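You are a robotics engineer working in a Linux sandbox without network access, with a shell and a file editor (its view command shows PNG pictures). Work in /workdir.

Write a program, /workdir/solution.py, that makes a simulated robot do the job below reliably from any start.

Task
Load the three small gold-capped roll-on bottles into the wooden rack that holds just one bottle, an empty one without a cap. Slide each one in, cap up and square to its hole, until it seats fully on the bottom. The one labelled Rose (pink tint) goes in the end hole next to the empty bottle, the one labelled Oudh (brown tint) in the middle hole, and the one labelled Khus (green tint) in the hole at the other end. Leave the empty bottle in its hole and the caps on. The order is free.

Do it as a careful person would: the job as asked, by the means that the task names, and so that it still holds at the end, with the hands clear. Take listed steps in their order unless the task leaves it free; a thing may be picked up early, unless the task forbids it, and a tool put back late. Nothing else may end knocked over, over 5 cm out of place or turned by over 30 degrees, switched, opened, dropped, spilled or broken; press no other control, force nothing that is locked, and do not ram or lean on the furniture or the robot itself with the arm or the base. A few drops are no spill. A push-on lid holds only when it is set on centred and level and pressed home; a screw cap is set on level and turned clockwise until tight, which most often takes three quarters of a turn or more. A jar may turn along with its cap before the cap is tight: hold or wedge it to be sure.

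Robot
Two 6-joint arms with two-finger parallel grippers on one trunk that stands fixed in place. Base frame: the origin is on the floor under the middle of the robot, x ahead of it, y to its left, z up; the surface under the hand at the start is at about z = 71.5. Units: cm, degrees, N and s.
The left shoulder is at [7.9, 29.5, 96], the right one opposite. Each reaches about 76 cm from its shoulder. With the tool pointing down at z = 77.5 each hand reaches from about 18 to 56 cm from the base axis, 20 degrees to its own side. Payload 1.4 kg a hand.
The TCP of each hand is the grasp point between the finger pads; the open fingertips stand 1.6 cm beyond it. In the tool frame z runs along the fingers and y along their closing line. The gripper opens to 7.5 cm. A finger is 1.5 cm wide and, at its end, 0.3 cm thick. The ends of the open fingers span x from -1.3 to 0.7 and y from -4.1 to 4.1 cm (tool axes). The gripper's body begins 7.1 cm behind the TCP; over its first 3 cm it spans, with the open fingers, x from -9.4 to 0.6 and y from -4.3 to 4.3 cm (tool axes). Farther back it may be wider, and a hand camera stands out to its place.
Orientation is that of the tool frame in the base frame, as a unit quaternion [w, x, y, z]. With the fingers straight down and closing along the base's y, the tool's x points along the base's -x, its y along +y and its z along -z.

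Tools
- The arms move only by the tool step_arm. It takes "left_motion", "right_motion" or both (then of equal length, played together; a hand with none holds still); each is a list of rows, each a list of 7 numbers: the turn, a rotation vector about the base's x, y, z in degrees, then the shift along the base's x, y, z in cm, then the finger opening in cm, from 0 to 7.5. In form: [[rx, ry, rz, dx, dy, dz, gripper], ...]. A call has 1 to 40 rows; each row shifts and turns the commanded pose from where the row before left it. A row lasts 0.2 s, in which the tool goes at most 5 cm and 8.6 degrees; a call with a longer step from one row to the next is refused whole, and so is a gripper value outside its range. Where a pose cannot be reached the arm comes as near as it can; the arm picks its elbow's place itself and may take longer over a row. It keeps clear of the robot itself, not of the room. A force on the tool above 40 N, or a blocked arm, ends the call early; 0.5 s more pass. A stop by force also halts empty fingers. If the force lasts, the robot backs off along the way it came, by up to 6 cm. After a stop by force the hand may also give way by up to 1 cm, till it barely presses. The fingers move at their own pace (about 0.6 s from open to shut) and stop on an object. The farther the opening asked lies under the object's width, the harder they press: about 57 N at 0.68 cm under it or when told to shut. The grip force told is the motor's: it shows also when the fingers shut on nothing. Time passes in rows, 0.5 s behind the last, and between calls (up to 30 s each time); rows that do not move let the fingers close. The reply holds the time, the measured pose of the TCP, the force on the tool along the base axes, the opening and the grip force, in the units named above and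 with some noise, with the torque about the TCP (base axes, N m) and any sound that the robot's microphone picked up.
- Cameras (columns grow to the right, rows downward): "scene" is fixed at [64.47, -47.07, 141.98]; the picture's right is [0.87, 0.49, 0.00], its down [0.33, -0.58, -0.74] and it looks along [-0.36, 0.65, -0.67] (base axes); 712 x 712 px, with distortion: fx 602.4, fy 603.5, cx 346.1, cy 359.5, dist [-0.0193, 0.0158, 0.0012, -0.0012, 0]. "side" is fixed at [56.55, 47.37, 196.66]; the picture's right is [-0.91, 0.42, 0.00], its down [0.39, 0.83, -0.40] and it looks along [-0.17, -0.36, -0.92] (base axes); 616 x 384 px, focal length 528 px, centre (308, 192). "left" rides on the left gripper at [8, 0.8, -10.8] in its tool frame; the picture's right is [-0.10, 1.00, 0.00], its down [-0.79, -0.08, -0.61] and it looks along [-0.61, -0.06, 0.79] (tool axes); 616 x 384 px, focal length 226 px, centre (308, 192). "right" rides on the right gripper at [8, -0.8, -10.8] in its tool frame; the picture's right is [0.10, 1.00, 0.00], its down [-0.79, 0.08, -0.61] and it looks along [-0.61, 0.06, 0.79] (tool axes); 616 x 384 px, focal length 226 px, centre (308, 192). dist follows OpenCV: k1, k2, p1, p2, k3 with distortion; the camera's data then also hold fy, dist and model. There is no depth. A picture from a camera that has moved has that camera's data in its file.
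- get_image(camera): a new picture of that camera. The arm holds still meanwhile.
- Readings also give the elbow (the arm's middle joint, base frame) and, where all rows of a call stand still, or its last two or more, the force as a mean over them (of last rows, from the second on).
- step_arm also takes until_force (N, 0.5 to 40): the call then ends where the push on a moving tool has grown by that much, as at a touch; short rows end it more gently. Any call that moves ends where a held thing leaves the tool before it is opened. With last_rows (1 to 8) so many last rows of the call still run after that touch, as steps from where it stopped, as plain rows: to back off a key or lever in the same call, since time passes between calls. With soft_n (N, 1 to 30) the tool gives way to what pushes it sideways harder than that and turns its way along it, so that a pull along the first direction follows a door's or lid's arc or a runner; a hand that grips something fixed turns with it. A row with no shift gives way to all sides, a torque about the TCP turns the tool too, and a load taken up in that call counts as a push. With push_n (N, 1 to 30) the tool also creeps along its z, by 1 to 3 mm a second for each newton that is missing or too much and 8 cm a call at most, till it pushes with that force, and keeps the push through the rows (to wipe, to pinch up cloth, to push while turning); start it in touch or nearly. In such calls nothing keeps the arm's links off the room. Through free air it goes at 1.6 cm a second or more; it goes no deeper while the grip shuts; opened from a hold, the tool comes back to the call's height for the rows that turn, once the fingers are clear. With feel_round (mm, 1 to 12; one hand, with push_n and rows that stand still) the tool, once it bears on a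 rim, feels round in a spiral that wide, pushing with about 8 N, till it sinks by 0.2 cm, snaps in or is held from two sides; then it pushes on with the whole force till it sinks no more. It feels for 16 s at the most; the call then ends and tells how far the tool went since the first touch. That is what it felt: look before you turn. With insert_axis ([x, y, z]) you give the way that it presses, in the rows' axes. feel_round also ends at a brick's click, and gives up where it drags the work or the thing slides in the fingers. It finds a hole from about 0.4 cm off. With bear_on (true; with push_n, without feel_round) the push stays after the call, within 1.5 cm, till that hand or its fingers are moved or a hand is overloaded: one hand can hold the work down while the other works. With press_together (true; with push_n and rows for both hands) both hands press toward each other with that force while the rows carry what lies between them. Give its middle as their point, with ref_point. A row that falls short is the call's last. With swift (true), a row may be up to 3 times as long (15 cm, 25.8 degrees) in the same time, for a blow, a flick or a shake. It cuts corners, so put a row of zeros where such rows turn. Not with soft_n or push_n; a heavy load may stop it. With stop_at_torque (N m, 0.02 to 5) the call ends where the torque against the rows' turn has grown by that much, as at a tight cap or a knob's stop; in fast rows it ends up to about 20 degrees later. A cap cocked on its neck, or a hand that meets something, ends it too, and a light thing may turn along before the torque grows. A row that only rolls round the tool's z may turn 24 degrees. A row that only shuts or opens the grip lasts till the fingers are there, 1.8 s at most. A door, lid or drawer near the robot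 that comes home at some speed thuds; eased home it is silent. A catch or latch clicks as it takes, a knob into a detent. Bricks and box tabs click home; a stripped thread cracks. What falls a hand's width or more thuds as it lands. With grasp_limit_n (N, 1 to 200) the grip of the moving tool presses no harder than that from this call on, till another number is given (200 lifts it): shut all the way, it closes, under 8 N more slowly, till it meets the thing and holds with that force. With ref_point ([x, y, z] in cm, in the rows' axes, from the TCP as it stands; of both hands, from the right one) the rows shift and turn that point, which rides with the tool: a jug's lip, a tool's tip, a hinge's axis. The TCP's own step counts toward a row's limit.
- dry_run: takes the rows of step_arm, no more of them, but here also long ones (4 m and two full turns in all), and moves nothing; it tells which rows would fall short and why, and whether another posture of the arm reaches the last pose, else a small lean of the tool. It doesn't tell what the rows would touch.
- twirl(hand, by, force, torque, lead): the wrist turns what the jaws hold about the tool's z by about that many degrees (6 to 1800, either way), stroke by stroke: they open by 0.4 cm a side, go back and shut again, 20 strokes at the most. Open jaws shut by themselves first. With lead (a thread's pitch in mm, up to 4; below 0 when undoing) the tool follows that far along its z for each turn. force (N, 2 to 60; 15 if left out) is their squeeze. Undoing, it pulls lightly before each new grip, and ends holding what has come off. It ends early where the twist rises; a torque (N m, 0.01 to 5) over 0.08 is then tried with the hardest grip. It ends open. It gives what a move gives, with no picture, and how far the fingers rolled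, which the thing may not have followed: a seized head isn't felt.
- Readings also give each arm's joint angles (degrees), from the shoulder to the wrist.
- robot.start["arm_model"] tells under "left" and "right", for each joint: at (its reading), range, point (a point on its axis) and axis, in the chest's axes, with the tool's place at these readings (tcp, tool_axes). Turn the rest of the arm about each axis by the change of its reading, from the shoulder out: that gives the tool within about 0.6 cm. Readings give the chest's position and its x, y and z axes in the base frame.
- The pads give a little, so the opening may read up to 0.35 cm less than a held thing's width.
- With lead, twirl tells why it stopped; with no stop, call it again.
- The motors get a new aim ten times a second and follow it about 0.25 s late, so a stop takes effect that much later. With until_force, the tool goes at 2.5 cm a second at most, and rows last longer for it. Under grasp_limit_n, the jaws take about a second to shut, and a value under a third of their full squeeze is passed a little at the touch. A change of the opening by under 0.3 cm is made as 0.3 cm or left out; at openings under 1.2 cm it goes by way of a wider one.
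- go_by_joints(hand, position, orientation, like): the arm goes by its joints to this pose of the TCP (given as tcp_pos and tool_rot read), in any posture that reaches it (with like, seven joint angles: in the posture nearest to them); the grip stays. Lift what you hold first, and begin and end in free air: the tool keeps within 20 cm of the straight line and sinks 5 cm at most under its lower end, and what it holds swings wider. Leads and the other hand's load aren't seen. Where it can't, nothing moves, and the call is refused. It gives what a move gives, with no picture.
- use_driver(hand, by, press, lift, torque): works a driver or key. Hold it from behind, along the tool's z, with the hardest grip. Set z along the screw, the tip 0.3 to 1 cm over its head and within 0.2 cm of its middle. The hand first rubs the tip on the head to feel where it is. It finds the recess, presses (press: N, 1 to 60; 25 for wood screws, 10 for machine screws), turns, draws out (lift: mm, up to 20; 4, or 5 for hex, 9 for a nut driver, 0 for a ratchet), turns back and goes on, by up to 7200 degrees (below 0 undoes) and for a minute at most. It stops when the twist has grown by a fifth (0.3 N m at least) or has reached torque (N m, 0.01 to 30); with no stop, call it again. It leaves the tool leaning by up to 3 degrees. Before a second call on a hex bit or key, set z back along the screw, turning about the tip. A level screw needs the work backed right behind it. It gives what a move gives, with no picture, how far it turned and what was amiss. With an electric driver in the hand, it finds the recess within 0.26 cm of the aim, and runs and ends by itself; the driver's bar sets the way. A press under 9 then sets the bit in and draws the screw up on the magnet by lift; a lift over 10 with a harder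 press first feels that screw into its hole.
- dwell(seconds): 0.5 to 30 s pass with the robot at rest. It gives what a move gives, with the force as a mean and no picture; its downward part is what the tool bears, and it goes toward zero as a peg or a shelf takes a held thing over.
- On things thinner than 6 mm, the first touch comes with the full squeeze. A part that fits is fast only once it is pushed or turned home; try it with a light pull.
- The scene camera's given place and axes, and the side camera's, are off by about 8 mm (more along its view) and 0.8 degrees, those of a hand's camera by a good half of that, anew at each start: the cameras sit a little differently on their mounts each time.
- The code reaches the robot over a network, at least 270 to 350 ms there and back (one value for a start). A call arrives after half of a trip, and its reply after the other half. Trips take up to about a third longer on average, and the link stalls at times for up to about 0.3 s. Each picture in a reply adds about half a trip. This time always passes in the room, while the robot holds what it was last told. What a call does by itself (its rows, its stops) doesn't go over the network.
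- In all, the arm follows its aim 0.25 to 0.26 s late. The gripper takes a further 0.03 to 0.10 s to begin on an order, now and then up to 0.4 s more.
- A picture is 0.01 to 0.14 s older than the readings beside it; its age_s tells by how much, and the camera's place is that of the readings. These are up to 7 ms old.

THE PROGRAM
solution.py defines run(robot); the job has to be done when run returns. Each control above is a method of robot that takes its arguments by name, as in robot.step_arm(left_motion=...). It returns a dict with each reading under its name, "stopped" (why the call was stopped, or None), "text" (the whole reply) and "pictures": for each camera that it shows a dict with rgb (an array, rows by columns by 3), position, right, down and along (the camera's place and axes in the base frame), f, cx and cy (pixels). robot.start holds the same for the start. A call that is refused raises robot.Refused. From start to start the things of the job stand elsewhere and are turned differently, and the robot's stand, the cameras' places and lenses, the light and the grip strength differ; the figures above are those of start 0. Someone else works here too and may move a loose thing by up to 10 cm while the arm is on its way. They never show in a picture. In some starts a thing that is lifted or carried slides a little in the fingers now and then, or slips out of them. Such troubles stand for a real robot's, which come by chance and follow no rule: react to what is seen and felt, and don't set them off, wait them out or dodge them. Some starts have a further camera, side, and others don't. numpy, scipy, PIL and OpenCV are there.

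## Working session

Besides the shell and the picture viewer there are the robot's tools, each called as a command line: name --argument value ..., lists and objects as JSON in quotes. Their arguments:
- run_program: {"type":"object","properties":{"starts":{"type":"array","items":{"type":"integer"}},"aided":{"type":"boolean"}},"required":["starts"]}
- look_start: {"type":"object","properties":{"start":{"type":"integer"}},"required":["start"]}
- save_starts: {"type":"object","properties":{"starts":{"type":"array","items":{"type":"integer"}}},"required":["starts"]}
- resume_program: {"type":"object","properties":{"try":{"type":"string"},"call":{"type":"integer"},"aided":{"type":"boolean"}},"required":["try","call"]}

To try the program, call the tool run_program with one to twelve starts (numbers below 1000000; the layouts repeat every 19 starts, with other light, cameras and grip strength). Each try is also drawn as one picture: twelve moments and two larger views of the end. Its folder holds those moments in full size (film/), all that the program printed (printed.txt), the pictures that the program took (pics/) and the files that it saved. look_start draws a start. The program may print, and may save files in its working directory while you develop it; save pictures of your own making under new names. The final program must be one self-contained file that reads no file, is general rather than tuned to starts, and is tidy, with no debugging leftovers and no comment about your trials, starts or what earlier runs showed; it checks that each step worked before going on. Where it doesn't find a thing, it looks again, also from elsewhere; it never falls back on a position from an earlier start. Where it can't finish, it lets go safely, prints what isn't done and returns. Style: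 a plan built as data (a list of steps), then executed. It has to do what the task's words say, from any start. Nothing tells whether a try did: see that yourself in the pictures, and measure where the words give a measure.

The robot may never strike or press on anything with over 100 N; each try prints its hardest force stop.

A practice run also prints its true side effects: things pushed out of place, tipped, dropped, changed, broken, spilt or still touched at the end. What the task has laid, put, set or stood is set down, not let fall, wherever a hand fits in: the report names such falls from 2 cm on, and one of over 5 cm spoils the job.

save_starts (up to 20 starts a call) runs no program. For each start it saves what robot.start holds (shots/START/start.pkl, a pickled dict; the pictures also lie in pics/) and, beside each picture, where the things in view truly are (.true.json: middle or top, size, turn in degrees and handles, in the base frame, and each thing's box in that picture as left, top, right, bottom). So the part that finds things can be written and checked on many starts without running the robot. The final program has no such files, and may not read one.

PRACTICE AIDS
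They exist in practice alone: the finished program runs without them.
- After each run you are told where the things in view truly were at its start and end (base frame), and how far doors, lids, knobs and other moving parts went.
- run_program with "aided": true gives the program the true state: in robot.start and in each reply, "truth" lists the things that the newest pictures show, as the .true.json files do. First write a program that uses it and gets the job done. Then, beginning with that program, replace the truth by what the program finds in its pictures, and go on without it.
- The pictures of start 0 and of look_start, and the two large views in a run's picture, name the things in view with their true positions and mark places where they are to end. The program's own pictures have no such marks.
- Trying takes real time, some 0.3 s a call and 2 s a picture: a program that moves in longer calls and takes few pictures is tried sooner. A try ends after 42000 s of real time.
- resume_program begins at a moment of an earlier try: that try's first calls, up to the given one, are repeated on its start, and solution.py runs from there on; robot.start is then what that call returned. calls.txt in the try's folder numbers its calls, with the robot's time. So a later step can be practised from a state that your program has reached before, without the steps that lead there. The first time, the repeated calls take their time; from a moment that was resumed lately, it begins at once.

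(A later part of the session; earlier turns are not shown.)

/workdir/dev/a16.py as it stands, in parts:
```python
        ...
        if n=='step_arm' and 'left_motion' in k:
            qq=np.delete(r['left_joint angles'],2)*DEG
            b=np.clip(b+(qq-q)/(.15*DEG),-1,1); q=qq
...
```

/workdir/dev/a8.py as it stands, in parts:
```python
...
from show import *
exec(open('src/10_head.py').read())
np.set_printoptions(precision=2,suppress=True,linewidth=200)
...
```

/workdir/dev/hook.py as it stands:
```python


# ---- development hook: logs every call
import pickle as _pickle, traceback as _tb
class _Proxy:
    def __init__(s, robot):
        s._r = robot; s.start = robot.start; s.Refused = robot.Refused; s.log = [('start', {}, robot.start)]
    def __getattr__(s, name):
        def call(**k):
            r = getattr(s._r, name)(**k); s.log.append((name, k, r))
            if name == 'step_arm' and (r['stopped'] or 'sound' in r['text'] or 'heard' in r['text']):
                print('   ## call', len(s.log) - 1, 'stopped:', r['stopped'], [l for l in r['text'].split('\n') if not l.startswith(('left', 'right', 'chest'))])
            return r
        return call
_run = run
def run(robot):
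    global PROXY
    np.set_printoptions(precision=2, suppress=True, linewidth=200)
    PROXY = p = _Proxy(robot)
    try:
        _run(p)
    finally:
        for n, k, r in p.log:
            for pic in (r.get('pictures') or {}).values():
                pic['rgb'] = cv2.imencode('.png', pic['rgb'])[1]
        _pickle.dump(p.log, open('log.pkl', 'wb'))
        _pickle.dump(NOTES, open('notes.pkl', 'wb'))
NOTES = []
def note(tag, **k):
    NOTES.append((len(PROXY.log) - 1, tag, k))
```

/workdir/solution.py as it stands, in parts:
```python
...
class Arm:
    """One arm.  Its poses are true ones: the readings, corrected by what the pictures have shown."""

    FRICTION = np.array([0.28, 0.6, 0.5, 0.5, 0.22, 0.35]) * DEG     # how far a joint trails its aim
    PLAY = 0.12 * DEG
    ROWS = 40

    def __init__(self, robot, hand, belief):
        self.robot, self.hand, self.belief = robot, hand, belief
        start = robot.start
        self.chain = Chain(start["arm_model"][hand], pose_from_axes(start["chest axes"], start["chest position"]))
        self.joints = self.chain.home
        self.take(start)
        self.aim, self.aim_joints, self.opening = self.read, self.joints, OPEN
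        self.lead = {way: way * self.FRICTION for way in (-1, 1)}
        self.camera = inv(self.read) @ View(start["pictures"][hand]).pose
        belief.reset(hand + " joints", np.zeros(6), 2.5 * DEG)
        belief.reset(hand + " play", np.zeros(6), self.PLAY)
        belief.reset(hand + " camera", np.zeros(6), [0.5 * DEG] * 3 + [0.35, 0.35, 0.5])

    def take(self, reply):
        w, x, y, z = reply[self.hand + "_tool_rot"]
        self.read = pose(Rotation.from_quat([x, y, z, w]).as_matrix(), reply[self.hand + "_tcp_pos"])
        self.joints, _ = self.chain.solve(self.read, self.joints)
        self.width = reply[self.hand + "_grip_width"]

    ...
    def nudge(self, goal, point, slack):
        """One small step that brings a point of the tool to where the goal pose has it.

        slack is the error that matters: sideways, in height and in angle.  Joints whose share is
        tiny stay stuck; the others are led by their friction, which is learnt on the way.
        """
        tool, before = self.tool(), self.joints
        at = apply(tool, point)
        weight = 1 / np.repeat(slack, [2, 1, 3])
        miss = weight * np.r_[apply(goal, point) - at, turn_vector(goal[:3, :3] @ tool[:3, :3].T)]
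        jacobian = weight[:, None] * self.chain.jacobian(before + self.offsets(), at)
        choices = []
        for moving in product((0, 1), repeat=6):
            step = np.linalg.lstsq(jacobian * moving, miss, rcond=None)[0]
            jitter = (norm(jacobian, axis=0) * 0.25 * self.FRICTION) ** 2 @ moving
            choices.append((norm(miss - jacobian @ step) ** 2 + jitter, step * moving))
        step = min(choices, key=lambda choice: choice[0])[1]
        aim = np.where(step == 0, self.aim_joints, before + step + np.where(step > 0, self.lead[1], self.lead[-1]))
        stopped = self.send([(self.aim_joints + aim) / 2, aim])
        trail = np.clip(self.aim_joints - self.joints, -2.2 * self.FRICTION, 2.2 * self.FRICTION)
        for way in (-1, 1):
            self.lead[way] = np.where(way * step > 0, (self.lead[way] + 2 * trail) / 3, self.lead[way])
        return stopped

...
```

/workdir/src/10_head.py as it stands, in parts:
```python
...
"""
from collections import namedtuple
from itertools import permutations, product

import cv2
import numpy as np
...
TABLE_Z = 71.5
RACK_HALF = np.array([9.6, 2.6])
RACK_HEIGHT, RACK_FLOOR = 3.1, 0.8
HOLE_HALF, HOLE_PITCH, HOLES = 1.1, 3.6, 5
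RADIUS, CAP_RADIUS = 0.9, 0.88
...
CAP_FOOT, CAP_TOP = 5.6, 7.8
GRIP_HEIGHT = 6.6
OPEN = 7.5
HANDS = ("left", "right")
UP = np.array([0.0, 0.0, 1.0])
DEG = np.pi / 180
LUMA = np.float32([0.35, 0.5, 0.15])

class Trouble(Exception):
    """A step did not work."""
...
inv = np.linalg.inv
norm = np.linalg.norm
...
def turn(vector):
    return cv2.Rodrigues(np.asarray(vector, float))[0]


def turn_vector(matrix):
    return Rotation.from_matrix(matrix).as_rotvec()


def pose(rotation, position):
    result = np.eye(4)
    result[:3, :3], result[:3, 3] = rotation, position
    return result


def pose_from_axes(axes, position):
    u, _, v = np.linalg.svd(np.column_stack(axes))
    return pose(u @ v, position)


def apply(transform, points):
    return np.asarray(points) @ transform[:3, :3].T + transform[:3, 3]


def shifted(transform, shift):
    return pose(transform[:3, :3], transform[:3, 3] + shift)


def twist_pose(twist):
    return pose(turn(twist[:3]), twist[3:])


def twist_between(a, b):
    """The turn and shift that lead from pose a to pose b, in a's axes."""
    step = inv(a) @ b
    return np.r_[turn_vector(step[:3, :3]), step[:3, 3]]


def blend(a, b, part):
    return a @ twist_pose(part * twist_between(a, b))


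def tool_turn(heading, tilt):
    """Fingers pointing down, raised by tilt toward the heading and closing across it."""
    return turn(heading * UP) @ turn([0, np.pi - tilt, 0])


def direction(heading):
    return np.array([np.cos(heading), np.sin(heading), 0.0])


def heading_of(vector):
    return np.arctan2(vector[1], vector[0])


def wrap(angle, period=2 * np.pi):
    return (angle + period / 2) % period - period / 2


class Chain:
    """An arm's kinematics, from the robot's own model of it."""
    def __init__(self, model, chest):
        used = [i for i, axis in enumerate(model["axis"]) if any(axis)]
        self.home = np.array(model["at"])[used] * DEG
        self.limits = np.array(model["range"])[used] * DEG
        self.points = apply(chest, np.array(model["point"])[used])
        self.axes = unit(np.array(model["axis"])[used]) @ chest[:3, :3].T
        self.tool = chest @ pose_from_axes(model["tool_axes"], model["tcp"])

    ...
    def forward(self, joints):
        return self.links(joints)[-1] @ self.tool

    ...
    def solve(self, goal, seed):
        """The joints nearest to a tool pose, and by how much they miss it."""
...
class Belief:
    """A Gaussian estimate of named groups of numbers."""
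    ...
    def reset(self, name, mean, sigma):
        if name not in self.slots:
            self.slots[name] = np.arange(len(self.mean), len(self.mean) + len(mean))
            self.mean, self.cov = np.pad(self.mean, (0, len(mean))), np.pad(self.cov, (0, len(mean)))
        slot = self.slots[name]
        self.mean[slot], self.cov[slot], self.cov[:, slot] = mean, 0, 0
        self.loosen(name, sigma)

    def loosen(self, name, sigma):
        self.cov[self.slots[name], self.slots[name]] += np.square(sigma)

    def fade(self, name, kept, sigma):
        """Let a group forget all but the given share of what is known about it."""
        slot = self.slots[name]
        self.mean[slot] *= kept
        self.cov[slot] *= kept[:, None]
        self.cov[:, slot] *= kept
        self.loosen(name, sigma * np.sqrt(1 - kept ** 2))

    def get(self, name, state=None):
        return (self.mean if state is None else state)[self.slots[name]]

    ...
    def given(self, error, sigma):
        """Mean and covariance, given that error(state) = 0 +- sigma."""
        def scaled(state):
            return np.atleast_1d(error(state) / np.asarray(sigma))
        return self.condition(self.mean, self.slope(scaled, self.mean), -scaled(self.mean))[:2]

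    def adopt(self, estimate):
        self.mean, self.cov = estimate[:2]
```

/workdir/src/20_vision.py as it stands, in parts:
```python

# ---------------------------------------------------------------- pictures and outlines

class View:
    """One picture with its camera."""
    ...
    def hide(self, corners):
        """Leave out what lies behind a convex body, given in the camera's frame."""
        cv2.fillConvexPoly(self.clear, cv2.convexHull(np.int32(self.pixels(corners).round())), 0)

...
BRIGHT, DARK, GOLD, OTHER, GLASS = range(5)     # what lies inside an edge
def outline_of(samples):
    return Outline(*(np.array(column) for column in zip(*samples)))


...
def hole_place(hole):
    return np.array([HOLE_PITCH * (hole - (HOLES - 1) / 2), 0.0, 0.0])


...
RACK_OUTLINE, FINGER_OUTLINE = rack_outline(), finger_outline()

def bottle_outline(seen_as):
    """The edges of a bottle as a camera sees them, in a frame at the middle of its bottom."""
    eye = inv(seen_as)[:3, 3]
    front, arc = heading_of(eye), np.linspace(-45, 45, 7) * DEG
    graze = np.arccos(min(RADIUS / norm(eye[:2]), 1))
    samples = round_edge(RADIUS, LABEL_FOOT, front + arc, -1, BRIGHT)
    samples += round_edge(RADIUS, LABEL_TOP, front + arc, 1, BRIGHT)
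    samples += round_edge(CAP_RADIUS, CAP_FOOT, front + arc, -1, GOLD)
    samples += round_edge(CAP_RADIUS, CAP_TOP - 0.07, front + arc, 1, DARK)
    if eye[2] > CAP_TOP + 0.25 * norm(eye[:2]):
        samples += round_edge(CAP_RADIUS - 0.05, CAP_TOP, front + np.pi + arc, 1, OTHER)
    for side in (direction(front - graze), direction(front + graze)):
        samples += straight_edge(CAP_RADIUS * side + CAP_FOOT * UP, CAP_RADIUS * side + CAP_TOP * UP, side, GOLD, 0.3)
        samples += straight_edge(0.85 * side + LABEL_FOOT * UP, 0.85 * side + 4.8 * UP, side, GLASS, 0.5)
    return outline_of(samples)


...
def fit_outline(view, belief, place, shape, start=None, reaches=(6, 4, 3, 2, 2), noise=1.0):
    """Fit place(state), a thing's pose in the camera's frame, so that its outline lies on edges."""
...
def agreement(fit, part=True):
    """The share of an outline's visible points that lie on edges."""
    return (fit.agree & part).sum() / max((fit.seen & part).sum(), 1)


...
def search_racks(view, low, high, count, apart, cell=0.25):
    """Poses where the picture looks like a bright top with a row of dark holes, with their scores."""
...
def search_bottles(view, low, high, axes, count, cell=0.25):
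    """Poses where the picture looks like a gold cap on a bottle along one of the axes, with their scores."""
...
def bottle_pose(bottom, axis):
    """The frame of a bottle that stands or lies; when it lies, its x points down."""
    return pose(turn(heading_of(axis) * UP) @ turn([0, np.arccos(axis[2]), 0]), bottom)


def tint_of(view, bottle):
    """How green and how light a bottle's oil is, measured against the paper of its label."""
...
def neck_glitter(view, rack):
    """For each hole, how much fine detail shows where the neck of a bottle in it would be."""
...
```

```bash
cd /workdir && python3 - <<'EOF'
s=open('src/10_head.py').read()
s=s.replace('''        used = [i for i, axis in enumerate(model["axis"]) if any(axis)]
''','''        self.used = used = [i for i, axis in enumerate(model["axis"]) if any(axis)]
''')
s=s.replace('''OPEN = 7.5
''','''OPEN = 7.5
TRAVEL_Z = TABLE_Z + 16.5            # for the fingers: a held bottle passes over all the others
PLATFORM_X, PLATFORM_Z = 14.5, 87.0  # the front edge and the top of the robot's own platform
WORKSPACE = np.array([[15.0, -70.0], [85.0, 70.0]])
''')
s=s.replace('''HANDS = ("left", "right")
''','''HANDS = {"left": 1, "right": -1}
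''')
s=s.replace('''from collections import namedtuple
from itertools import permutations, product
''','''from collections import namedtuple
from functools import lru_cache, partial
from itertools import product
''')
open('src/10_head.py','w').write(s)
EOF
cat > src/30_arm.py <<'EOF'


# ---------------------------------------------------------------- the arms

class Arm:
    """One arm.  Its poses are true ones: the readings, corrected by what the pictures have shown."""

    FRICTION = np.array([0.26, 0.6, 0.5, 0.5, 0.25, 0.35]) * DEG     # how far a joint trails its aim
    BACKLASH = np.array([0.12, 0.05, 0.04, 0.04, 0.05, 0.05]) * DEG
    FINGER = np.array([(x, y, 1.8) for x, y in product((0.8, -0.6), (-0.1, 0.45))]
                      + [(x, y, -5.5) for x, y in product((0.8, -6.8), (-0.1, 2.3))])
    BODY = np.array(list(product((1.0, -9.6), (-5.0, 5.0), (-5.5, -10.0))))
    ROWS = 40

    def __init__(self, robot, hand, belief):
        self.robot, self.hand, self.belief = robot, hand, belief
        start = robot.start
        self.chain = Chain(start["arm_model"][hand], pose_from_axes(start["chest axes"], start["chest position"]))
        self.shoulder = self.chain.points[0]
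        self.camera = inv(self.chain.tool) @ View(start["pictures"][hand]).pose
        self.joints = self.aim = self.chain.home
        self.lead = {way: way * self.FRICTION for way in (-1, 1)}
        self.width, self.opening = start[hand + "_grip_width"], OPEN
        self.calibrated = False
        belief.reset(hand + " base", np.zeros(6), [0.6 * DEG] * 3 + [0.6] * 3)
        belief.reset(hand + " joints", np.zeros(6), 2.0 * DEG)
        belief.reset(hand + " backlash", np.zeros(6), self.BACKLASH)
        belief.reset(hand + " camera", np.zeros(6), [0.5 * DEG] * 3 + [0.4, 0.4, 0.7])

    def base(self, state=None):
        about = pose(np.eye(3), self.shoulder)
        return shifted(about @ twist_pose(self.belief.get(self.hand + " base", state)), 0) @ shifted(about, -2 * self.shoulder)

    def offsets(self, state=None):
        return self.belief.get(self.hand + " joints", state) + self.belief.get(self.hand + " backlash", state)

    def tool(self, state=None):
        return self.base(state) @ self.chain.forward(self.joints + self.offsets(state))

    def mount(self, state=None):
        return self.camera @ twist_pose(self.belief.get(self.hand + " camera", state))

    def eye(self, state=None):
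        return self.tool(state) @ self.mount(state)

    def bearing(self, point):
        return heading_of(point - self.shoulder)

    def look(self, masked=True):
        view = View(self.robot.get_image(camera=self.hand)["pictures"][self.hand])
        self.joints, _ = self.chain.solve(view.pose @ inv(self.camera), self.joints)
        view.pose = self.eye()
        finger = self.FINGER + [0, self.width / 2, 0]
        for part in (finger, finger * [1, -1, 1], self.BODY) if masked else ():
            view.hide(apply(inv(self.mount()), part))
        return view

    def reaches(self, goal, elbow=26 * DEG):
        """Whether the arm gets to a pose with a bent elbow, with its hand clear of the robot."""
        seed = np.array([0, 35, 85, 20, 90, 0]) * DEG
        seed[0] = self.bearing(goal[:3, 3]) * np.sign(self.chain.axes[0, 2])
        joints, miss = self.chain.solve(inv(self.base()) @ goal, seed)
        joints = joints - self.offsets()
        spare = np.minimum(joints - self.chain.limits[:, 0], self.chain.limits[:, 1] - joints)
        hand = apply(goal, np.vstack([self.BODY, self.camera[:3, 3]]))
        clear = (hand[:, 0] > PLATFORM_X + 3) | (hand[:, 2] > PLATFORM_Z + 3)
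        return miss < 0.05 and joints[2] > elbow and spare.min() > 4 * DEG and clear.all()

    def send(self, aims, **options):
        """Step through joint aims, a row or more to each."""
        rows, before, last = [], self.joints, self.chain.forward(self.aim)
        for aim in map(self.chain.forward, aims):
            step = np.r_[turn_vector(aim[:3, :3] @ last[:3, :3].T) / DEG, (aim - last)[:3, 3]]
            count = int(max(norm(step[:3]) / 8, norm(step[3:]) / 4.5)) + 1
            rows += [[*(step / count).tolist(), self.opening]] * count
            last = aim
        for first in range(0, len(rows), self.ROWS):
            reply = self.robot.step_arm(**{self.hand + "_motion": rows[first:first + self.ROWS]}, **options)
            if reply["stopped"]:
                break
        joints = np.array(reply[self.hand + "_joint angles"])[self.chain.used] * DEG
        place = self.chain.forward(joints)[:3, 3]
        refine = np.linalg.pinv(self.chain.jacobian(joints, place)[:3])
        self.joints = joints + refine @ (reply[self.hand + "_tcp_pos"] - place)
        self.width = reply[self.hand + "_grip_width"]
        self.aim = self.joints if reply["stopped"] else aims[-1]
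        moved = abs(self.joints - before)
        self.belief.fade(self.hand + " backlash", np.exp(-moved / (0.3 * DEG)), self.BACKLASH)
        self.belief.loosen(self.hand + " joints", 0.004 * moved)
        if reply["stopped"]:
            raise Trouble(f"the {self.hand} arm was stopped: {reply['stopped']}")

    def learn_friction(self, step):
        """After a step through free air, note how far the joints that moved trail their aims."""
        trail = np.clip(self.aim - self.joints, self.lead[-1] - 2 * self.FRICTION, self.lead[1] + 2 * self.FRICTION)
        self.aim = self.joints + trail
        for way in (-1, 1):
            learnt = np.clip(0.65 * self.lead[way] + 0.35 * trail, -2.5 * self.FRICTION, 2.5 * self.FRICTION)
            self.lead[way] = np.where(way * step > 0, learnt, self.lead[way])

    def move(self, *goals, pace=2.5):
        """Go straight through tool poses, by about pace cm a row."""
        offsets, back, here, path = self.offsets(), inv(self.base()), self.tool(), [self.joints]
        for goal in goals:
            twist = twist_between(here, goal)
            count = int(max(norm(twist[3:]) / pace, norm(twist[:3]) / (2 * pace * DEG))) + 1
            for part in np.arange(1, count + 1) / count:
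                path.append(self.chain.solve(back @ blend(here, goal, part), path[-1] + offsets)[0] - offsets)
            here = goal
        steps = np.diff(path, axis=0)
        path[-1:] = [path[-1] - steps[-1] / 3, path[-1]]
        lead, aims = self.aim - self.joints, []
        for step, joints in zip(np.diff(path, axis=0), path[1:]):
            wanted = np.where(step > 0, self.lead[1], self.lead[-1])
            lead = lead + (wanted - lead) * np.minimum(abs(step) / (0.08 * DEG), 1)
            aims.append(joints + lead)
        self.send(aims)
        self.learn_friction(steps[-1] * (abs(steps[-1]) > 0.5 * DEG))

    def travel(self, goal):
        """Go up, across at a safe height and down to a pose."""
        here = self.tool()
        ends = [shifted(end, max(0, TRAVEL_Z - end[2, 3]) * UP) for end in (here, goal)]
        self.move(*ends, *([goal] if goal[2, 3] < TRAVEL_Z else []))

    def nudge(self, goal, point, slack, free=True):
        """One small step that brings a point of the tool to where the goal pose has it.

        slack is the error that matters: sideways, in height and in angle.  Joints whose share would
        be tiny stay stuck; the others are led by their friction.
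        """
        goal, before = inv(self.base()) @ goal, self.joints
        tool = self.chain.forward(before + self.offsets())
        at, weight = apply(tool, point), 1 / np.repeat(slack, [2, 1, 3])
        shift = apply(goal, point) - at
        miss = weight * np.r_[shift, turn_vector(goal[:3, :3] @ tool[:3, :3].T)]
        jacobian = weight[:, None] * self.chain.jacobian(before + self.offsets(), at)
        choices = []
        for moving in product((0, 1), repeat=6):
            slope = jacobian * moving
            step = np.linalg.solve(slope.T @ slope + np.eye(6) / (8 * DEG) ** 2, slope.T @ miss)
            jitter = (norm(jacobian, axis=0) * 0.25 * self.FRICTION) ** 2 @ moving
            choices.append((norm(miss - jacobian @ step) ** 2 + jitter, step * moving))
        step = min(choices, key=lambda choice: choice[0])[1]
        lead = np.where(step == 0, self.aim - before, np.where(step > 0, self.lead[1], self.lead[-1]))
        parts = np.linspace(0, 1, 3 + int(norm(shift) / 0.3))
        self.send([before + lead + part * step for part in parts])
        if free:
            self.learn_friction(step)

    def relax(self):
        """Stop pressing, and stay put."""
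        self.send([self.joints + (self.lead[1] + self.lead[-1]) / 2] * 2)

    def grip(self, opening, **options):
        self.opening = opening
        self.send([self.aim], **options)

    def park(self):
        side = HANDS[self.hand]
        self.opening = OPEN
        self.travel(pose(tool_turn(0.3 * side, 0), [self.shoulder[0] + 17, self.shoulder[1] + 17 * side, TABLE_Z + 28]))
EOF
python3 - <<'EOF'
s=open('/workdir/src/30_arm.py').read()
s=s.replace('''        about = pose(np.eye(3), self.shoulder)
        return shifted(about @ twist_pose(self.belief.get(self.hand + " base", state)), 0) @ shifted(about, -2 * self.shoulder)
''','''        error = twist_pose(self.belief.get(self.hand + " base", state))
        return shifted(error, self.shoulder - error[:3, :3] @ self.shoulder)
''')
open('/workdir/src/30_arm.py','w').write(s)
s=open('/workdir/src/20_vision.py').read()
s=s.replace('''def bottle_outline(seen_as):
    """The edges of a bottle as a camera sees them, in a frame at the middle of its bottom."""''','''def bottle_outline(seen_as, sunk=0.0):
    """The edges of a bottle that is so far sunk into a hole, in a frame at the middle of its bottom."""''')
s=s.replace('''side, GLASS, 0.5)
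    return outline_of(samples)''','''side, GLASS, 0.5)
    return outline_of([edge for edge in samples if edge[0][2] > sunk + 0.2])''')
open('/workdir/src/20_vision.py','w').write(s)
EOF
cat > src/40_job.py <<'EOF'


# ---------------------------------------------------------------- what the cameras know

class Sight:
    """The places of the rack and of the bottle at hand, measured with a hand's camera."""

    RACK_ENDS = [(side * RACK_OUTLINE.outward[:, 0] > 0.5) & (side * RACK_OUTLINE.points[:, 0] > RACK_HALF[0] - 0.1)
                 & (abs(RACK_OUTLINE.points[:, 1]) > HOLE_HALF + 0.2) for side in (-1, 1)]
    WIDE = (10, 8, 6, 4, 3, 2, 2)

    def __init__(self):
        self.belief, self.lying = Belief(), False
        self.belief.reset("table", [TABLE_Z], 0.3)
        for name, size in (("rack", 3), ("resting", 4), ("held", 5)):
            self.belief.reset(name, np.zeros(size), 1)

    def table(self, state=None):
        return self.belief.get("table", state)[0]

    def rack(self, state=None):
        x, y, yaw = self.belief.get("rack", state)
        return pose(turn(yaw * UP), [x, y, self.table(state) + RACK_HEIGHT])

    def mouth(self, hole, state=None):
        return apply(self.rack(state), hole_place(hole))

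    def resting(self, state=None):
        x, y, z, yaw = self.belief.get("resting", state)
        return bottle_pose([x, y, self.table(state) + z], direction(yaw) if self.lying else UP)

    def held(self, state=None):
        """The held bottle's pose in the tool frame."""
        *place, tilt, lean = self.belief.get("held", state)
        return hold_pose(tilt, place, lean)

    def expect_rack(self, rack):
        self.belief.reset("rack", [*rack[:2, 3], heading_of(rack[:3, 0])], [2, 2, 4 * DEG])

    def expect_bottle(self, bottle, sigma, sigma_height=0.02):
        self.lying = bottle[2, 2] < 0.5
        self.belief.reset("resting", [*bottle[:2, 3], bottle[2, 3] - TABLE_Z, heading_of(bottle[:3, 2])],
                          [sigma, sigma, sigma_height, 0.15])

    def see_fingers(self, arm):
        fit = fit_outline(arm.look(masked=False), self.belief, lambda state: inv(arm.mount(state)), FINGER_OUTLINE,
                          reaches=(14,) + self.WIDE, noise=1.5)
        return self.take(fit, agreement(fit) > 0.7)

    def take(self, fit, good):
        if good:
            self.belief.adopt(fit)
        return good

    def track_rack(self, arm, view):
        """Measure the rack where it is expected."""
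        fit = fit_outline(view, self.belief, lambda state: inv(arm.eye(state)) @ self.rack(state), RACK_OUTLINE)
        ends = [agreement(fit, end) for end in self.RACK_ENDS if (fit.seen & end).sum() > 3]
        note("rack", agree=agreement(fit), seen=fit.seen.sum(), surprise=fit.surprise, ends=ends)
        return self.take(fit, fit.seen.sum() > 70 and agreement(fit) > 0.7 and fit.surprise < 6
                         and min(ends, default=0) > 0.3)

    def search_rack(self, arm, view, reach):
        """Find the rack within a distance of where it was, also trying it a hole to either side."""
        def place(state):
            return inv(arm.eye(state)) @ self.rack(state)

        belief, was, fits = self.belief.copy(), self.rack(), []
        belief.loosen("rack", [reach, reach, 0.3])
        (_, found), = search_racks(view, was[:2, 3] - reach, was[:2, 3] + reach, 1, 1)
        if found[:3, 0] @ was[:3, 0] < 0:
            found = found @ pose(turn(np.pi * UP), np.zeros(3))
        for holes in (0, -1, 1):
            seen_as = inv(view.pose) @ shifted(found, holes * HOLE_PITCH * found[:3, 0])
            start, _ = belief.given(lambda state: twist_between(seen_as, place(state)), [0.1, 0.1, 0.02, 0.1, 0.1, 0.2])
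            fits.append(fit_outline(view, belief, place, RACK_OUTLINE, start, self.WIDE))
        fit = max(fits, key=lambda fit: 2 * fit.agree.sum() - fit.seen.sum())
        note("search rack", agree=[agreement(f) for f in fits], seen=[f.seen.sum() for f in fits], surprise=fit.surprise)
        return self.take(fit, fit.seen.sum() > 90 and agreement(fit) > 0.65)

    def track_bottle(self, arm, view, sunk=0.0):
        """Measure the resting bottle where it is expected."""
        fit = fit_outline(view, self.belief, lambda state: inv(arm.eye(state)) @ self.resting(state),
                          partial(bottle_outline, sunk=sunk), noise=0.7)
        note("bottle", agree=agreement(fit), seen=fit.seen.sum(), surprise=fit.surprise, eye=arm.eye(fit.mean), bottle=self.resting(fit.mean), rack=self.rack(fit.mean), width=arm.width, mount=arm.mount())
        return self.take(fit, fit.seen.sum() > 25 and agreement(fit) > 0.55 and fit.surprise < 6)

    def search_bottle(self, arm, view, near, reach, axes):
        """The bottles within a distance of a place, each one becoming the resting bottle in its turn."""
        for score, guess in search_bottles(view, near[:2] - reach, near[:2] + reach, axes, 4):
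            note("guess", score=score, at=guess[:3, 3], axis=guess[:3, 2])
            if score > 0.2:
                self.expect_bottle(guess, 0.6)
                if self.track_bottle(arm, view):
                    yield self.resting()

    def grasped(self, arm):
        """The resting bottle is now the held one: centred between the pads, otherwise as it stood."""
        def in_tool(state=None):
            bottle = inv(arm.tool(state)) @ self.resting(state)
            x, _, z = apply(bottle, GRIP_HEIGHT * UP)
            return np.array([x, z, np.arctan2(-bottle[0, 2], -bottle[2, 2])])

        x, z, tilt = in_tool()
        self.belief.reset("held", [x, 0, z, tilt, 0], [1, 0.05, 1, 0.2, 0.6 * DEG])
        self.belief.adopt(self.belief.given(lambda state: self.belief.get("held", state)[[0, 2, 3]] - in_tool(state),
                                            [0.05, 0.05, 0.4 * DEG]))

    def track_held(self, arm, view, sunk=0.0):
        """Measure the bottle in the fingers, where it may have slid or swung."""
        def fitted(belief, **options):
            return fit_outline(view, belief, lambda state: inv(arm.mount(state)) @ self.held(state),
                               partial(bottle_outline, sunk=sunk), noise=0.7, **options)

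        self.belief.loosen("held", [0.015, 0.01, 0.015, 0.15 * DEG, 0.1 * DEG])
        fit = fitted(self.belief)
        note("held", agree=agreement(fit), seen=fit.seen.sum(), surprise=fit.surprise, before=self.belief.get("held"), after=self.belief.get("held", fit.mean), mount=arm.mount(fit.mean), width=arm.width, sunk=sunk)
        if self.take(fit, agreement(fit) > 0.55 and fit.surprise < 4):
            return True
        belief, fits = self.belief.copy(), []
        belief.loosen("held", [0.4, 0.05, 0.4, 5 * DEG, 0.5 * DEG])
        for slide, swing in product((0, 0.5, 1, -0.5), (0, -8 * DEG, 8 * DEG)):
            start = belief.mean.copy()
            start[belief.slots["held"]] += [*(-slide * self.held()[:3, 2]), swing, 0]
            fits.append(fitted(belief, start=start))
        fit = max(fits, key=lambda fit: fit.agree.sum() - fit.surprise)
        note("slid", agree=agreement(fit), seen=fit.seen.sum(), surprise=fit.surprise, before=self.belief.get("held"), after=self.belief.get("held", fit.mean))
        return self.take(fit, agreement(fit) > 0.5)


def hold_pose(tilt, place=(0, 0, 0), lean=0.0):
    """A bottle in the tool frame, held by its cap at a place so that it is upright at that tilt."""
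    rotation = turn([0, tilt - np.pi, 0]) @ turn([lean, 0, 0])
    return pose(rotation, place - GRIP_HEIGHT * rotation[:, 2])


# ---------------------------------------------------------------- the job

Grasp = namedtuple("Grasp", "arm tilt heading")


class Job:
    """The steps of the job.  Each one checks its result and raises Trouble if that is amiss."""

    SQUEEZE = 30
    APPROACH_OPENING, RELEASE_OPENING = 4.6, 3.0
    DEPTH = RACK_HEIGHT - RACK_FLOOR
    FINE = (0.05, 0.25, 1.2 * DEG)
    PROBES = (0, 0, -0.2, 0.2, 0, -0.4, 0.4, 0)      # tries at a hole, off it along the line of sight

    def __init__(self, robot):
        self.robot, self.sight = robot, Sight()
        self.arms = [Arm(robot, hand, self.sight.belief) for hand in HANDS]
        self.arm = None             # the arm that is not parked
        self.holes = {}             # name -> its hole; the empty bottle's is under None
        self.loose = {}             # name -> pose on the table
        self.tints = {}
        self.holding = None
        self.loaded = []

    # ------------------------------------------------------------ getting about

    def park_both(self):
        for arm in self.arms:
            arm.park()

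    def use(self, arm):
        """Bring an arm into play, or none, and park the other."""
        if self.arm not in (None, arm):
            self.arm.park()
        self.arm = arm

    def viewpoint(self, arm, target, tilt, swing=0.0, height=TRAVEL_Z - 1.5):
        """A reachable pose, tilted at least so far, from which the target shows beyond the fingers."""
        heading = arm.bearing(target) + swing
        for tilt in np.arange(tilt, 64, 4) * DEG:
            rotation = tool_turn(heading, tilt)
            camera = rotation @ arm.camera[:3, 3]
            back = (height + camera[2] - target[2]) * np.tan(tilt + 15 * DEG) + camera @ direction(heading)
            back -= 2 * camera @ direction(heading) - camera @ direction(heading) * 2
            goal = pose(rotation, np.r_[(target - back * direction(heading))[:2], height])
            if arm.reaches(goal):
                return goal
        return None

    def guesses(self, search, least):
        """Places worth a close look: from the scene camera, then from the hands at several lookouts."""
        def good(view):
            return [place for score, place in search(view) if score > least]

        self.use(None)
        yield from good(View(self.robot.get_image(camera="scene")["pictures"]["scene"]))
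        for (swing, tilt), arm in product(((-35, 15), (-10, 35), (-60, 35), (25, 25)), self.arms):
            heading = swing * DEG * HANDS[arm.hand]
            self.use(arm)
            arm.travel(pose(tool_turn(heading, tilt * DEG), np.r_[(arm.shoulder + 32 * direction(heading))[:2], TABLE_Z + 24]))
            yield from good(arm.look())

    # ------------------------------------------------------------ finding things

    def calibrate(self, arm):
        """Look at the rack from several sides, which measures both it and the arm.  Returns the views."""
        self.use(arm)
        arm.opening, views = OPEN, []
        for tilt, swing, height in ((10, 0, 20), (20, 25, 16), (20, -25, 16), (36, 0, 14)):
            goal = self.viewpoint(arm, self.sight.rack()[:3, 3], tilt, swing * DEG, TABLE_Z + height)
            if goal is not None:
                arm.travel(goal)
                self.sight.see_fingers(arm)
                view = arm.look()
                if (views and self.sight.track_rack(arm, view)) or self.sight.search_rack(arm, view, 13 if views else 8):
                    view.pose = arm.eye()
                    views.append((view, self.sight.rack()))
        arm.calibrated = len(views) > 1
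        return views

    def find_rack(self):
        """Find the rack with just one bottle, in a hole next to an end, and deal out the holes."""
        scene = View(self.robot.start["pictures"]["scene"])
        bottles = [place[:3, 3] for _, place in search_bottles(scene, *WORKSPACE, [UP], 3)]
        for guess in self.guesses(lambda view: search_racks(view, *WORKSPACE, 3, 12), 0.5):
            arm = min(self.arms, key=lambda arm: norm(np.array(bottles + [guess[:3, 3]]) - arm.shoulder, axis=1).max())
            self.sight.expect_rack(guess)
            views = self.calibrate(arm)
            if arm.calibrated:
                glitter = np.ma.median(np.ma.masked_invalid([neck_glitter(*view) for view in views]), axis=0).filled(0)
                *_, second, empty = np.argsort(glitter)
                note("glitter", all=[neck_glitter(*view) for view in views], glitter=glitter)
                if empty in (1, HOLES - 2) and glitter[empty] > 1.3 * glitter[second]:
                    rose = 0 if empty == 1 else HOLES - 1
                    self.holes = {None: empty, "Rose": rose, "Oudh": HOLES // 2, "Khus": HOLES - 1 - rose}
                    return
        raise Trouble("found no rack that holds just one bottle")

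    def in_rack(self, bottle):
        return (abs(apply(inv(self.sight.rack()), bottle[:3, 3])[:2]) < RACK_HALF).all()

    def sightings(self, axes):
        """Each bottle on the table that a close look confirms, with its tint."""
        seen = []

        def new(bottle):
            return not self.in_rack(bottle) and all(norm((bottle - other)[:2, 3]) > 1.6 for other in seen)

        for guess in self.guesses(lambda view: search_bottles(view, *WORKSPACE, axes, 6), 0.25):
            middle = apply(guess, 4 * UP)
            for arm in sorted(self.arms, key=lambda arm: not arm.calibrated):
                goal = self.viewpoint(arm, middle, 24)
                if goal is None or not new(guess):
                    continue
                self.ready(arm)
                arm.travel(goal)
                view = arm.look()
                for bottle in self.sight.search_bottle(arm, view, middle, 7, axes):
                    if new(bottle):
                        seen.append(bottle)
                        view.pose = arm.eye()
                        note("tint", tint=tint_of(view, bottle), at=bottle[:3, 3])
                        yield bottle, tint_of(view, bottle)
                        break
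                break

    def ready(self, arm):
        self.use(arm)
        if not arm.calibrated:
            self.calibrate(arm)
        if not arm.calibrated:
            raise Trouble(f"the {arm.hand} hand does not see the rack")

    def find_bottles(self):
        """Find the three bottles and name them: Khus is the greenest, and Rose is lighter than Oudh."""
        found = []
        for sighting in self.sightings([UP]):
            found.append(sighting)
            if len(found) == 3:
                *others, khus = sorted(found, key=lambda sighting: sighting[1][0])
                oudh, rose = sorted(others, key=lambda sighting: sighting[1][1])
                for name, sighting in (("Khus", khus), ("Oudh", oudh), ("Rose", rose)):
                    self.loose[name], self.tints[name] = sighting
                return
        raise Trouble(f"found only {len(found)} of the three bottles")

    def name_of(self, tint):
        return min(self.tints, key=lambda name: norm(self.tints[name] - tint))

    def find_again(self, name):
        for bottle, tint in self.sightings([UP]):
            if self.name_of(tint) not in self.loaded:
                self.loose[self.name_of(tint)] = bottle
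            if self.name_of(tint) == name:
                return
        raise Trouble("cannot find it")

    # ------------------------------------------------------------ choosing a grasp

    def obstacles(self, name):
        """All else in the way, as upright cylinders (x, y, radius, top)."""
        holes = [self.sight.mouth(hole) for hole in range(HOLES)]
        result = [(x, y, RACK_HALF[1] + 0.5, z) for x, y, z in holes]
        for other in [None] + self.loaded:
            x, y, z = holes[self.holes[other]]
            result.append((x, y, RADIUS, z - self.DEPTH + (CAP_TOP if other else GRIP_HEIGHT)))
        for other, bottle in self.loose.items():
            if other != name and bottle is not None:
                result += [(x, y, RADIUS, z + RADIUS) for x, y, z in apply(bottle, np.outer((1, 4, 7), UP))]
        return np.array(result)

    def room_for(self, arm, goal, opening, obstacles):
        """Whether the arm reaches a pose from above, with fingers and camera clear of the obstacles."""
        balls = np.array([[*arm.camera[:3, 3], 3.0], [4, 0, -10, 2.6]]
                         + [[x, side * (opening / 2 + y), z, radius] for side in (-1, 1)
                            for x, y, z, radius in ((0, 0.2, 1, 0.7), (-0.6, 0.4, -1, 0.9), (-2, 0.9, -4, 2))])
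        centres, radii = apply(goal, balls[:, :3])[:, None], balls[:, 3:]
        beside = norm(centres[..., :2] - obstacles[:, :2], axis=-1) - obstacles[:, 2]
        above = centres[..., 2] - obstacles[:, 3]
        return ((np.hypot(np.maximum(beside, 0), np.maximum(above, 0)) > radii).all() and arm.reaches(goal)
                and arm.reaches(shifted(goal, (TRAVEL_Z - goal[2, 3]) * UP), 12 * DEG))

    def heading_at_hole(self, name, arm, held, heading):
        """The handiest heading for seating a bottle that was taken at a heading, with its cost."""
        floor, obstacles = self.sight.mouth(self.holes[name]) - self.DEPTH * UP, self.obstacles(name)
        across = heading_of(self.sight.rack()[:3, 1])
        options = sorted((0.6 * abs(change) + 0.3 * abs(wrap(heading + change - arm.bearing(floor)))
                          + 0.15 * abs(wrap(heading + change - across, np.pi)), heading + change)
                         for change in np.arange(-90, 91, 15) * DEG)
        for cost, heading in options:
            if self.room_for(arm, pose(turn(heading * UP), floor) @ inv(held), self.RELEASE_OPENING, obstacles):
                return heading, cost
        return None, np.inf

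    def choose_grasp(self, name):
        """The handiest arm, tilt and heading with which a bottle can be both taken and seated."""
        bottle, obstacles, best = self.loose[name], self.obstacles(name), (np.inf, None)
        options = [(tilt - 30 * DEG + 0.3 * abs(swing) + (0 if arm.calibrated else 35 * DEG),
                    Grasp(arm, tilt, arm.bearing(bottle[:3, 3]) + swing))
                   for arm, tilt, swing in product(self.arms, np.arange(30, 63, 4) * DEG, np.arange(-60, 61, 10) * DEG)]
        for cost, grasp in sorted(options, key=lambda option: option[0]):
            if cost > best[0]:
                break
            if self.room_for(grasp.arm, grasp_pose(bottle, grasp), self.APPROACH_OPENING, obstacles):
                cost += self.heading_at_hole(name, grasp.arm, hold_pose(grasp.tilt), grasp.heading)[1]
                if cost < best[0]:
                    best = cost, grasp
        if best[1] is None:
            raise Trouble("it is out of reach")
        return best[1]

    # ------------------------------------------------------------ picking up

    def spot(self, name):
        """Measure a loose bottle from here, wherever near its last place it is.  Returns how far it was off."""
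        arm, sight, was = self.arm, self.sight, self.loose[name]
        view = arm.look()
        if sight.track_rack(arm, view):
            view.pose = arm.eye()
        sight.belief.loosen("resting", [0.02, 0.02, 0, 0])
        if not sight.track_bottle(arm, view):
            found = (bottle for reach in (3, 14) for bottle in sight.search_bottle(arm, view, was[:3, 3], reach, [UP])
                     if not self.in_rack(bottle) and self.name_of(tint_of(view, bottle)) == name)
            if next(found, None) is None:
                self.loose[name] = None
                raise Trouble("it is not where it was")
        self.loose[name] = sight.resting()
        note("tint", tint=tint_of(view, sight.resting()), at=sight.resting()[:3, 3], name=name)
        return norm((sight.resting() - was)[:3, 3])

    def pick(self, name):
        if self.holding == name:
            return
        if self.loose[name] is None:
            self.find_again(name)
        grasp = self.choose_grasp(name)
        arm, sight = grasp.arm, self.sight
        print(f"{name}: {arm.hand} hand, tilt {grasp.tilt / DEG:.0f}, heading {grasp.heading / DEG:.0f}")
        self.ready(arm)
        sight.expect_bottle(self.loose[name], 0.4)

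        def goal(shift=np.zeros(3)):
            return shifted(grasp_pose(sight.resting(), grasp), shift)

        def look_again(tolerance):
            if self.spot(name) > tolerance:
                raise Trouble("it has been moved")

        arm.opening = self.APPROACH_OPENING
        arm.travel(goal(6.5 * UP - 3 * direction(grasp.heading)))
        look_again(2.0)
        arm.move(goal(3.4 * UP), pace=1.2)
        look_again(1.0)
        arm.move(goal(0.2 * UP), pace=0.7)
        for _ in range(6):
            look_again(1.0)
            miss = apply(inv(arm.tool()), goal()[:3, 3])
            note("pick miss", miss=miss)
            if abs(miss[1]) < 0.12 and norm(miss) < 0.35:
                break
            arm.nudge(goal(), np.zeros(3), (0.08, 0.2, 1.5 * DEG))
        else:
            if norm(miss) > 0.6:
                raise Trouble("the fingers do not get round its cap")
        sight.grasped(arm)
        arm.grip(0, grasp_limit_n=self.SQUEEZE)
        if abs(arm.width - 2 * CAP_RADIUS) > 0.4:
            arm.grip(self.APPROACH_OPENING)
            raise Trouble("the fingers missed its cap")
        self.holding, self.taken_at = name, grasp.heading
        arm.move(shifted(arm.tool(), 2 * UP), pace=0.8)
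        self.check_hold(arm.look())

    def check_hold(self, view, sunk=0.0):
        if self.arm.width < RADIUS:
            raise Trouble("it has slipped out")
        if not self.sight.track_held(self.arm, view, sunk):
            raise Trouble("it does not show in the fingers")

    # ------------------------------------------------------------ seating

    def bottom(self, hole, state=None):
        """Where the held bottle's bottom is, from the middle of a hole's mouth."""
        return (self.arm.tool(state) @ self.sight.held(state))[:3, 3] - self.sight.mouth(hole, state)

    def watch(self, hole):
        """Measure both the rack and the held bottle, and return bottom(hole)."""
        arm, sight, was = self.arm, self.sight, self.sight.mouth(hole)
        view = arm.look()
        self.check_hold(view, max(0, -self.bottom(hole)[2]))
        if not (sight.track_rack(arm, view) or sight.search_rack(arm, view, 13)):
            raise Trouble("the rack does not show")
        note("watch", bottom=self.bottom(hole), eye=arm.eye(), rack=sight.rack(), bottle=arm.tool() @ sight.held(), lead=arm.aim - arm.joints)
        if norm(sight.mouth(hole) - was) > 2:
            raise Trouble("the rack has been moved")
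        return self.bottom(hole)

    def insert(self, name):
        arm, sight, hole = self.arm, self.sight, self.holes[name]
        heading, _ = self.heading_at_hole(name, arm, sight.held(), self.taken_at)
        if heading is None:
            raise Trouble("its hole is out of reach")

        def goal(height, off=0.0):
            place = sight.mouth(hole) + height * UP + off * direction(heading)
            return pose(turn(heading * UP), place) @ inv(sight.held())

        def step_to(height, off=0.0, free=True):
            arm.nudge(goal(height, off), sight.held()[:3, 3], self.FINE, free)
            if not free:
                sight.belief.loosen("rack", [0.1, 0.1, 0.5 * DEG])
            return self.watch(hole)

        arm.travel(goal(6.5))
        self.watch(hole)
        for off in self.PROBES:
            arm.move(goal(2.0, off), pace=1.0)
            self.watch(hole)
            step_to(1.2, off)
            for _ in range(6):
                bottom = step_to(0.5, off)
                if norm((bottom - off * direction(heading))[:2]) < 0.12 and bottom[2] < 0.85:
                    break
            if step_to(-0.9, off, free=False)[2] < -0.5 or step_to(-0.9, off, free=False)[2] < -0.5:
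                break
            note("on the rim")
            sight.belief.adopt(sight.belief.given(lambda state: self.bottom(hole, state)[2], 0.08))
        else:
            raise Trouble("it does not go into its hole")
        height = step_to(-self.DEPTH, free=False)[2]
        for _ in range(5):
            before, height = height, step_to(height - 0.7, free=False)[2]
            if before - height < 0.15 and height < 0.4 - self.DEPTH:
                return
        raise Trouble("it does not reach the bottom")

    def release(self, name):
        """Let go of the seated bottle, and see that it stands on the floor of its hole."""
        arm, sight = self.arm, self.sight
        arm.relax()
        arm.grip(self.RELEASE_OPENING)
        self.holding, self.loose[name] = None, None
        arm.move(shifted(arm.tool(), 4 * UP), pace=0.8)
        if not self.seated(name, arm.look()):
            raise Trouble("it does not stand in its hole")
        self.loaded.append(name)

    def seated(self, name, view):
        arm, sight = self.arm, self.sight
        if not (sight.track_rack(arm, view) or sight.search_rack(arm, view, 13)):
            return False
        x, y, _ = sight.mouth(self.holes[name])
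        sight.expect_bottle(bottle_pose([x, y, TABLE_Z + RACK_FLOOR], UP), 0.15, 0.4)
        found = sight.track_bottle(arm, view, self.DEPTH)
        note("seated", found=found, at=sight.resting()[:3, 3] - sight.mouth(self.holes[name]))
        return found and sight.resting()[2, 3] < sight.table() + RACK_FLOOR + 0.5

    def recover(self):
        """Get the hand up and clear after trouble."""
        arm = self.arm
        if self.holding and arm.width < RADIUS:
            self.loose[self.holding], self.holding = None, None
        if arm is not None:
            if not self.holding:
                arm.opening = max(arm.opening, self.RELEASE_OPENING)
            arm.travel(shifted(arm.tool(), max(0, TRAVEL_Z - arm.tool()[2, 3]) * UP))


def grasp_pose(bottle, grasp):
    return pose(turn(grasp.heading * UP), bottle[:3, 3]) @ inv(hold_pose(grasp.tilt))


# ---------------------------------------------------------------- the plan

Step = namedtuple("Step", "aim actions tries")


def carry_out(job, step):
    for _ in range(step.tries):
        try:
            for action in step.actions:
                action()
            return True
        except Trouble as trouble:
            print(f"{step.aim}: {trouble}")
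            note("trouble", text=str(trouble))
            job.recover()
    return False


def run(robot):
    job = Job(robot)
    survey = [Step("clear the view", [job.park_both], 2),
              Step("find the rack", [job.find_rack], 2),
              Step("find the bottles", [job.find_bottles], 2)]
    if not all(carry_out(job, step) for step in survey):
        print("Not done: no bottle is loaded.")
        return
    order = sorted(job.loose, key=lambda name: norm(job.loose[name][:3, 3] - job.sight.rack()[:3, 3]))
    plan = [Step(f"load {name}", [partial(action, name) for action in (job.pick, job.insert, job.release)], 4)
            for name in order]
    plan.append(Step("clear the hands", [partial(job.use, None)], 2))
    undone = [step.aim for step in plan if not carry_out(job, step)]
    print("Not done: " + ", ".join(undone) if undone else "Done.")
EOF
python3 - <<'EOF'
s=open('/workdir/src/40_job.py').read()
s=s.replace('''            back = (height + camera[2] - target[2]) * np.tan(tilt + 15 * DEG) + camera @ direction(heading)
            back -= 2 * camera @ direction(heading) - camera @ direction(heading) * 2
''','''            back = (height + camera[2] - target[2]) * np.tan(tilt + 15 * DEG) + camera @ direction(heading)
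''')
open('/workdir/src/40_job.py','w').write(s)
s=open('/workdir/src/10_head.py').read()
s=s.replace('''    def adopt(self, estimate):
        self.mean, self.cov = estimate[:2]
''','''    def adopt(self, estimate):
        self.mean, self.cov = estimate[:2]

    def copy(self):
        return deepcopy(self)
''').replace('from functools import lru_cache, partial','from copy import deepcopy\nfrom functools import partial')
open('/workdir/src/10_head.py','w').write(s)
EOF
cat > dev/build.sh <<'EOF'
#!/bin/sh
cd /workdir && cat src/*.py $1 dev/hook.py > solution.py && python3 -m pyflakes solution.py 2>/dev/null; python3 -c "import ast;ast.parse(open('/workdir/solution.py').read())"
EOF
chmod +x dev/build.sh; dev/build.sh; wc -l src/*.py
```

```text
  205 src/10_head.py
  276 src/20_vision.py
  162 src/30_arm.py
  539 src/40_job.py
 1182 total
```

run_program --starts '[0]' --aided true

```text
start 0: the program ran to its end; ended at 184 s after 111 calls; force stops 0; side effects: none; picture: runs/006_start0/film.png
truly, at the start (base frame, cm): labelled roll-on bottle middle [62.2, 22.6, 74.8], turned -135.0 degrees; first sales rack hole top [41.2, 1.6, 72.3], turned -135.0 degrees; labelled roll-on bottle middle [53.0, 17.7, 74.8], turned -135.0 degrees; third sales rack hole top [36.1, -3.5, 72.3], turned -135.0 degrees; labelled roll-on bottle middle [48.1, 8.5, 74.8], turned -135.0 degrees; fifth sales rack hole top [31.0, -8.6, 72.3], turned -135.0 degrees; roll-on bottle middle [38.6, -1.0, 75.6], turned -135.0 degrees; gold cap middle [48.1, 8.5, 78.1], turned -135.0 degrees; gold cap middle [53.0, 17.7, 78.1], turned -135.0 degrees; sales rack middle [36.1, -3.5, 73.0], turned -135.0 degrees; gold cap middle [62.2, 22.6, 78.1], turned -135.0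 degrees; tester card middle [33.9, -32.5, 71.5], turned -131.0 degrees; felt pen middle [54.8, -10.8, 71.9], turned -37.0 degrees; tester card middle [27.6, -40.3, 71.5], turned -140.0 degrees; roller plug middle [64.0, -0.4, 72.5], turned 62.0 degrees
truly, at the end (base frame, cm): labelled roll-on bottle middle [41.4, 1.3, 75.6], turned -135.0 degrees; first sales rack hole top [41.2, 1.5, 72.3], turned -135.0 degrees; labelled roll-on bottle middle [36.2, -3.8, 75.6], turned -136.0 degrees; third sales rack hole top [36.2, -3.6, 72.3], turned -135.0 degrees; labelled roll-on bottle middle [31.2, -8.9, 75.6], turned -135.0 degrees; fifth sales rack hole top [31.1, -8.7, 72.3], turned -135.0 degrees; roll-on bottle middle [38.7, -1.1, 75.6], turned -135.0 degrees; small glass beaker middle [18.4, -50.9, 74.4], turned -135.0 degrees; atomiser button middle [31.8, -65.8, 81.3], slid to -0.0 (shut 0.0, open 0.6); small steel funnel middle [28.6, -54.8, 73.5], turned -135.0 degrees; tester card middle [27.6, -40.3, 71.5], turned -140.0 degrees; rose water atomiser middle [31.8, -65.8, 75.8], turned -135.0 degrees; sponge middle [11.7, -60.4, 72.8]; tester card middle [33.9, -32.5, 71.5], turned -131.0 degrees; oil pump middle [32.6, -84.2, 90.4], slid to -0.0 (shut 0.0, open 1.3); glass stirring rod middle [41.4, -77.4, 77.5], turned -135.0 degrees
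truly, parts that move: atomiser button slides from 0 (shut) to 6 (open) mm: -0 at the start, -0 to -0 on the way, -0 at the end; oil pump slides from 0 (shut) to 13 (open) mm: -0 at the start, -0 to -0 on the way, -0 at the end; syringe plunger slides from 0 (shut) to 58 (open) mm: -0 at the start, -0 to -0 on the way, -0 at the end
Khus: left hand, tilt 30, heading -46
Oudh: left hand, tilt 30, heading -44
Rose: left hand, tilt 30, heading -37
Done.
```

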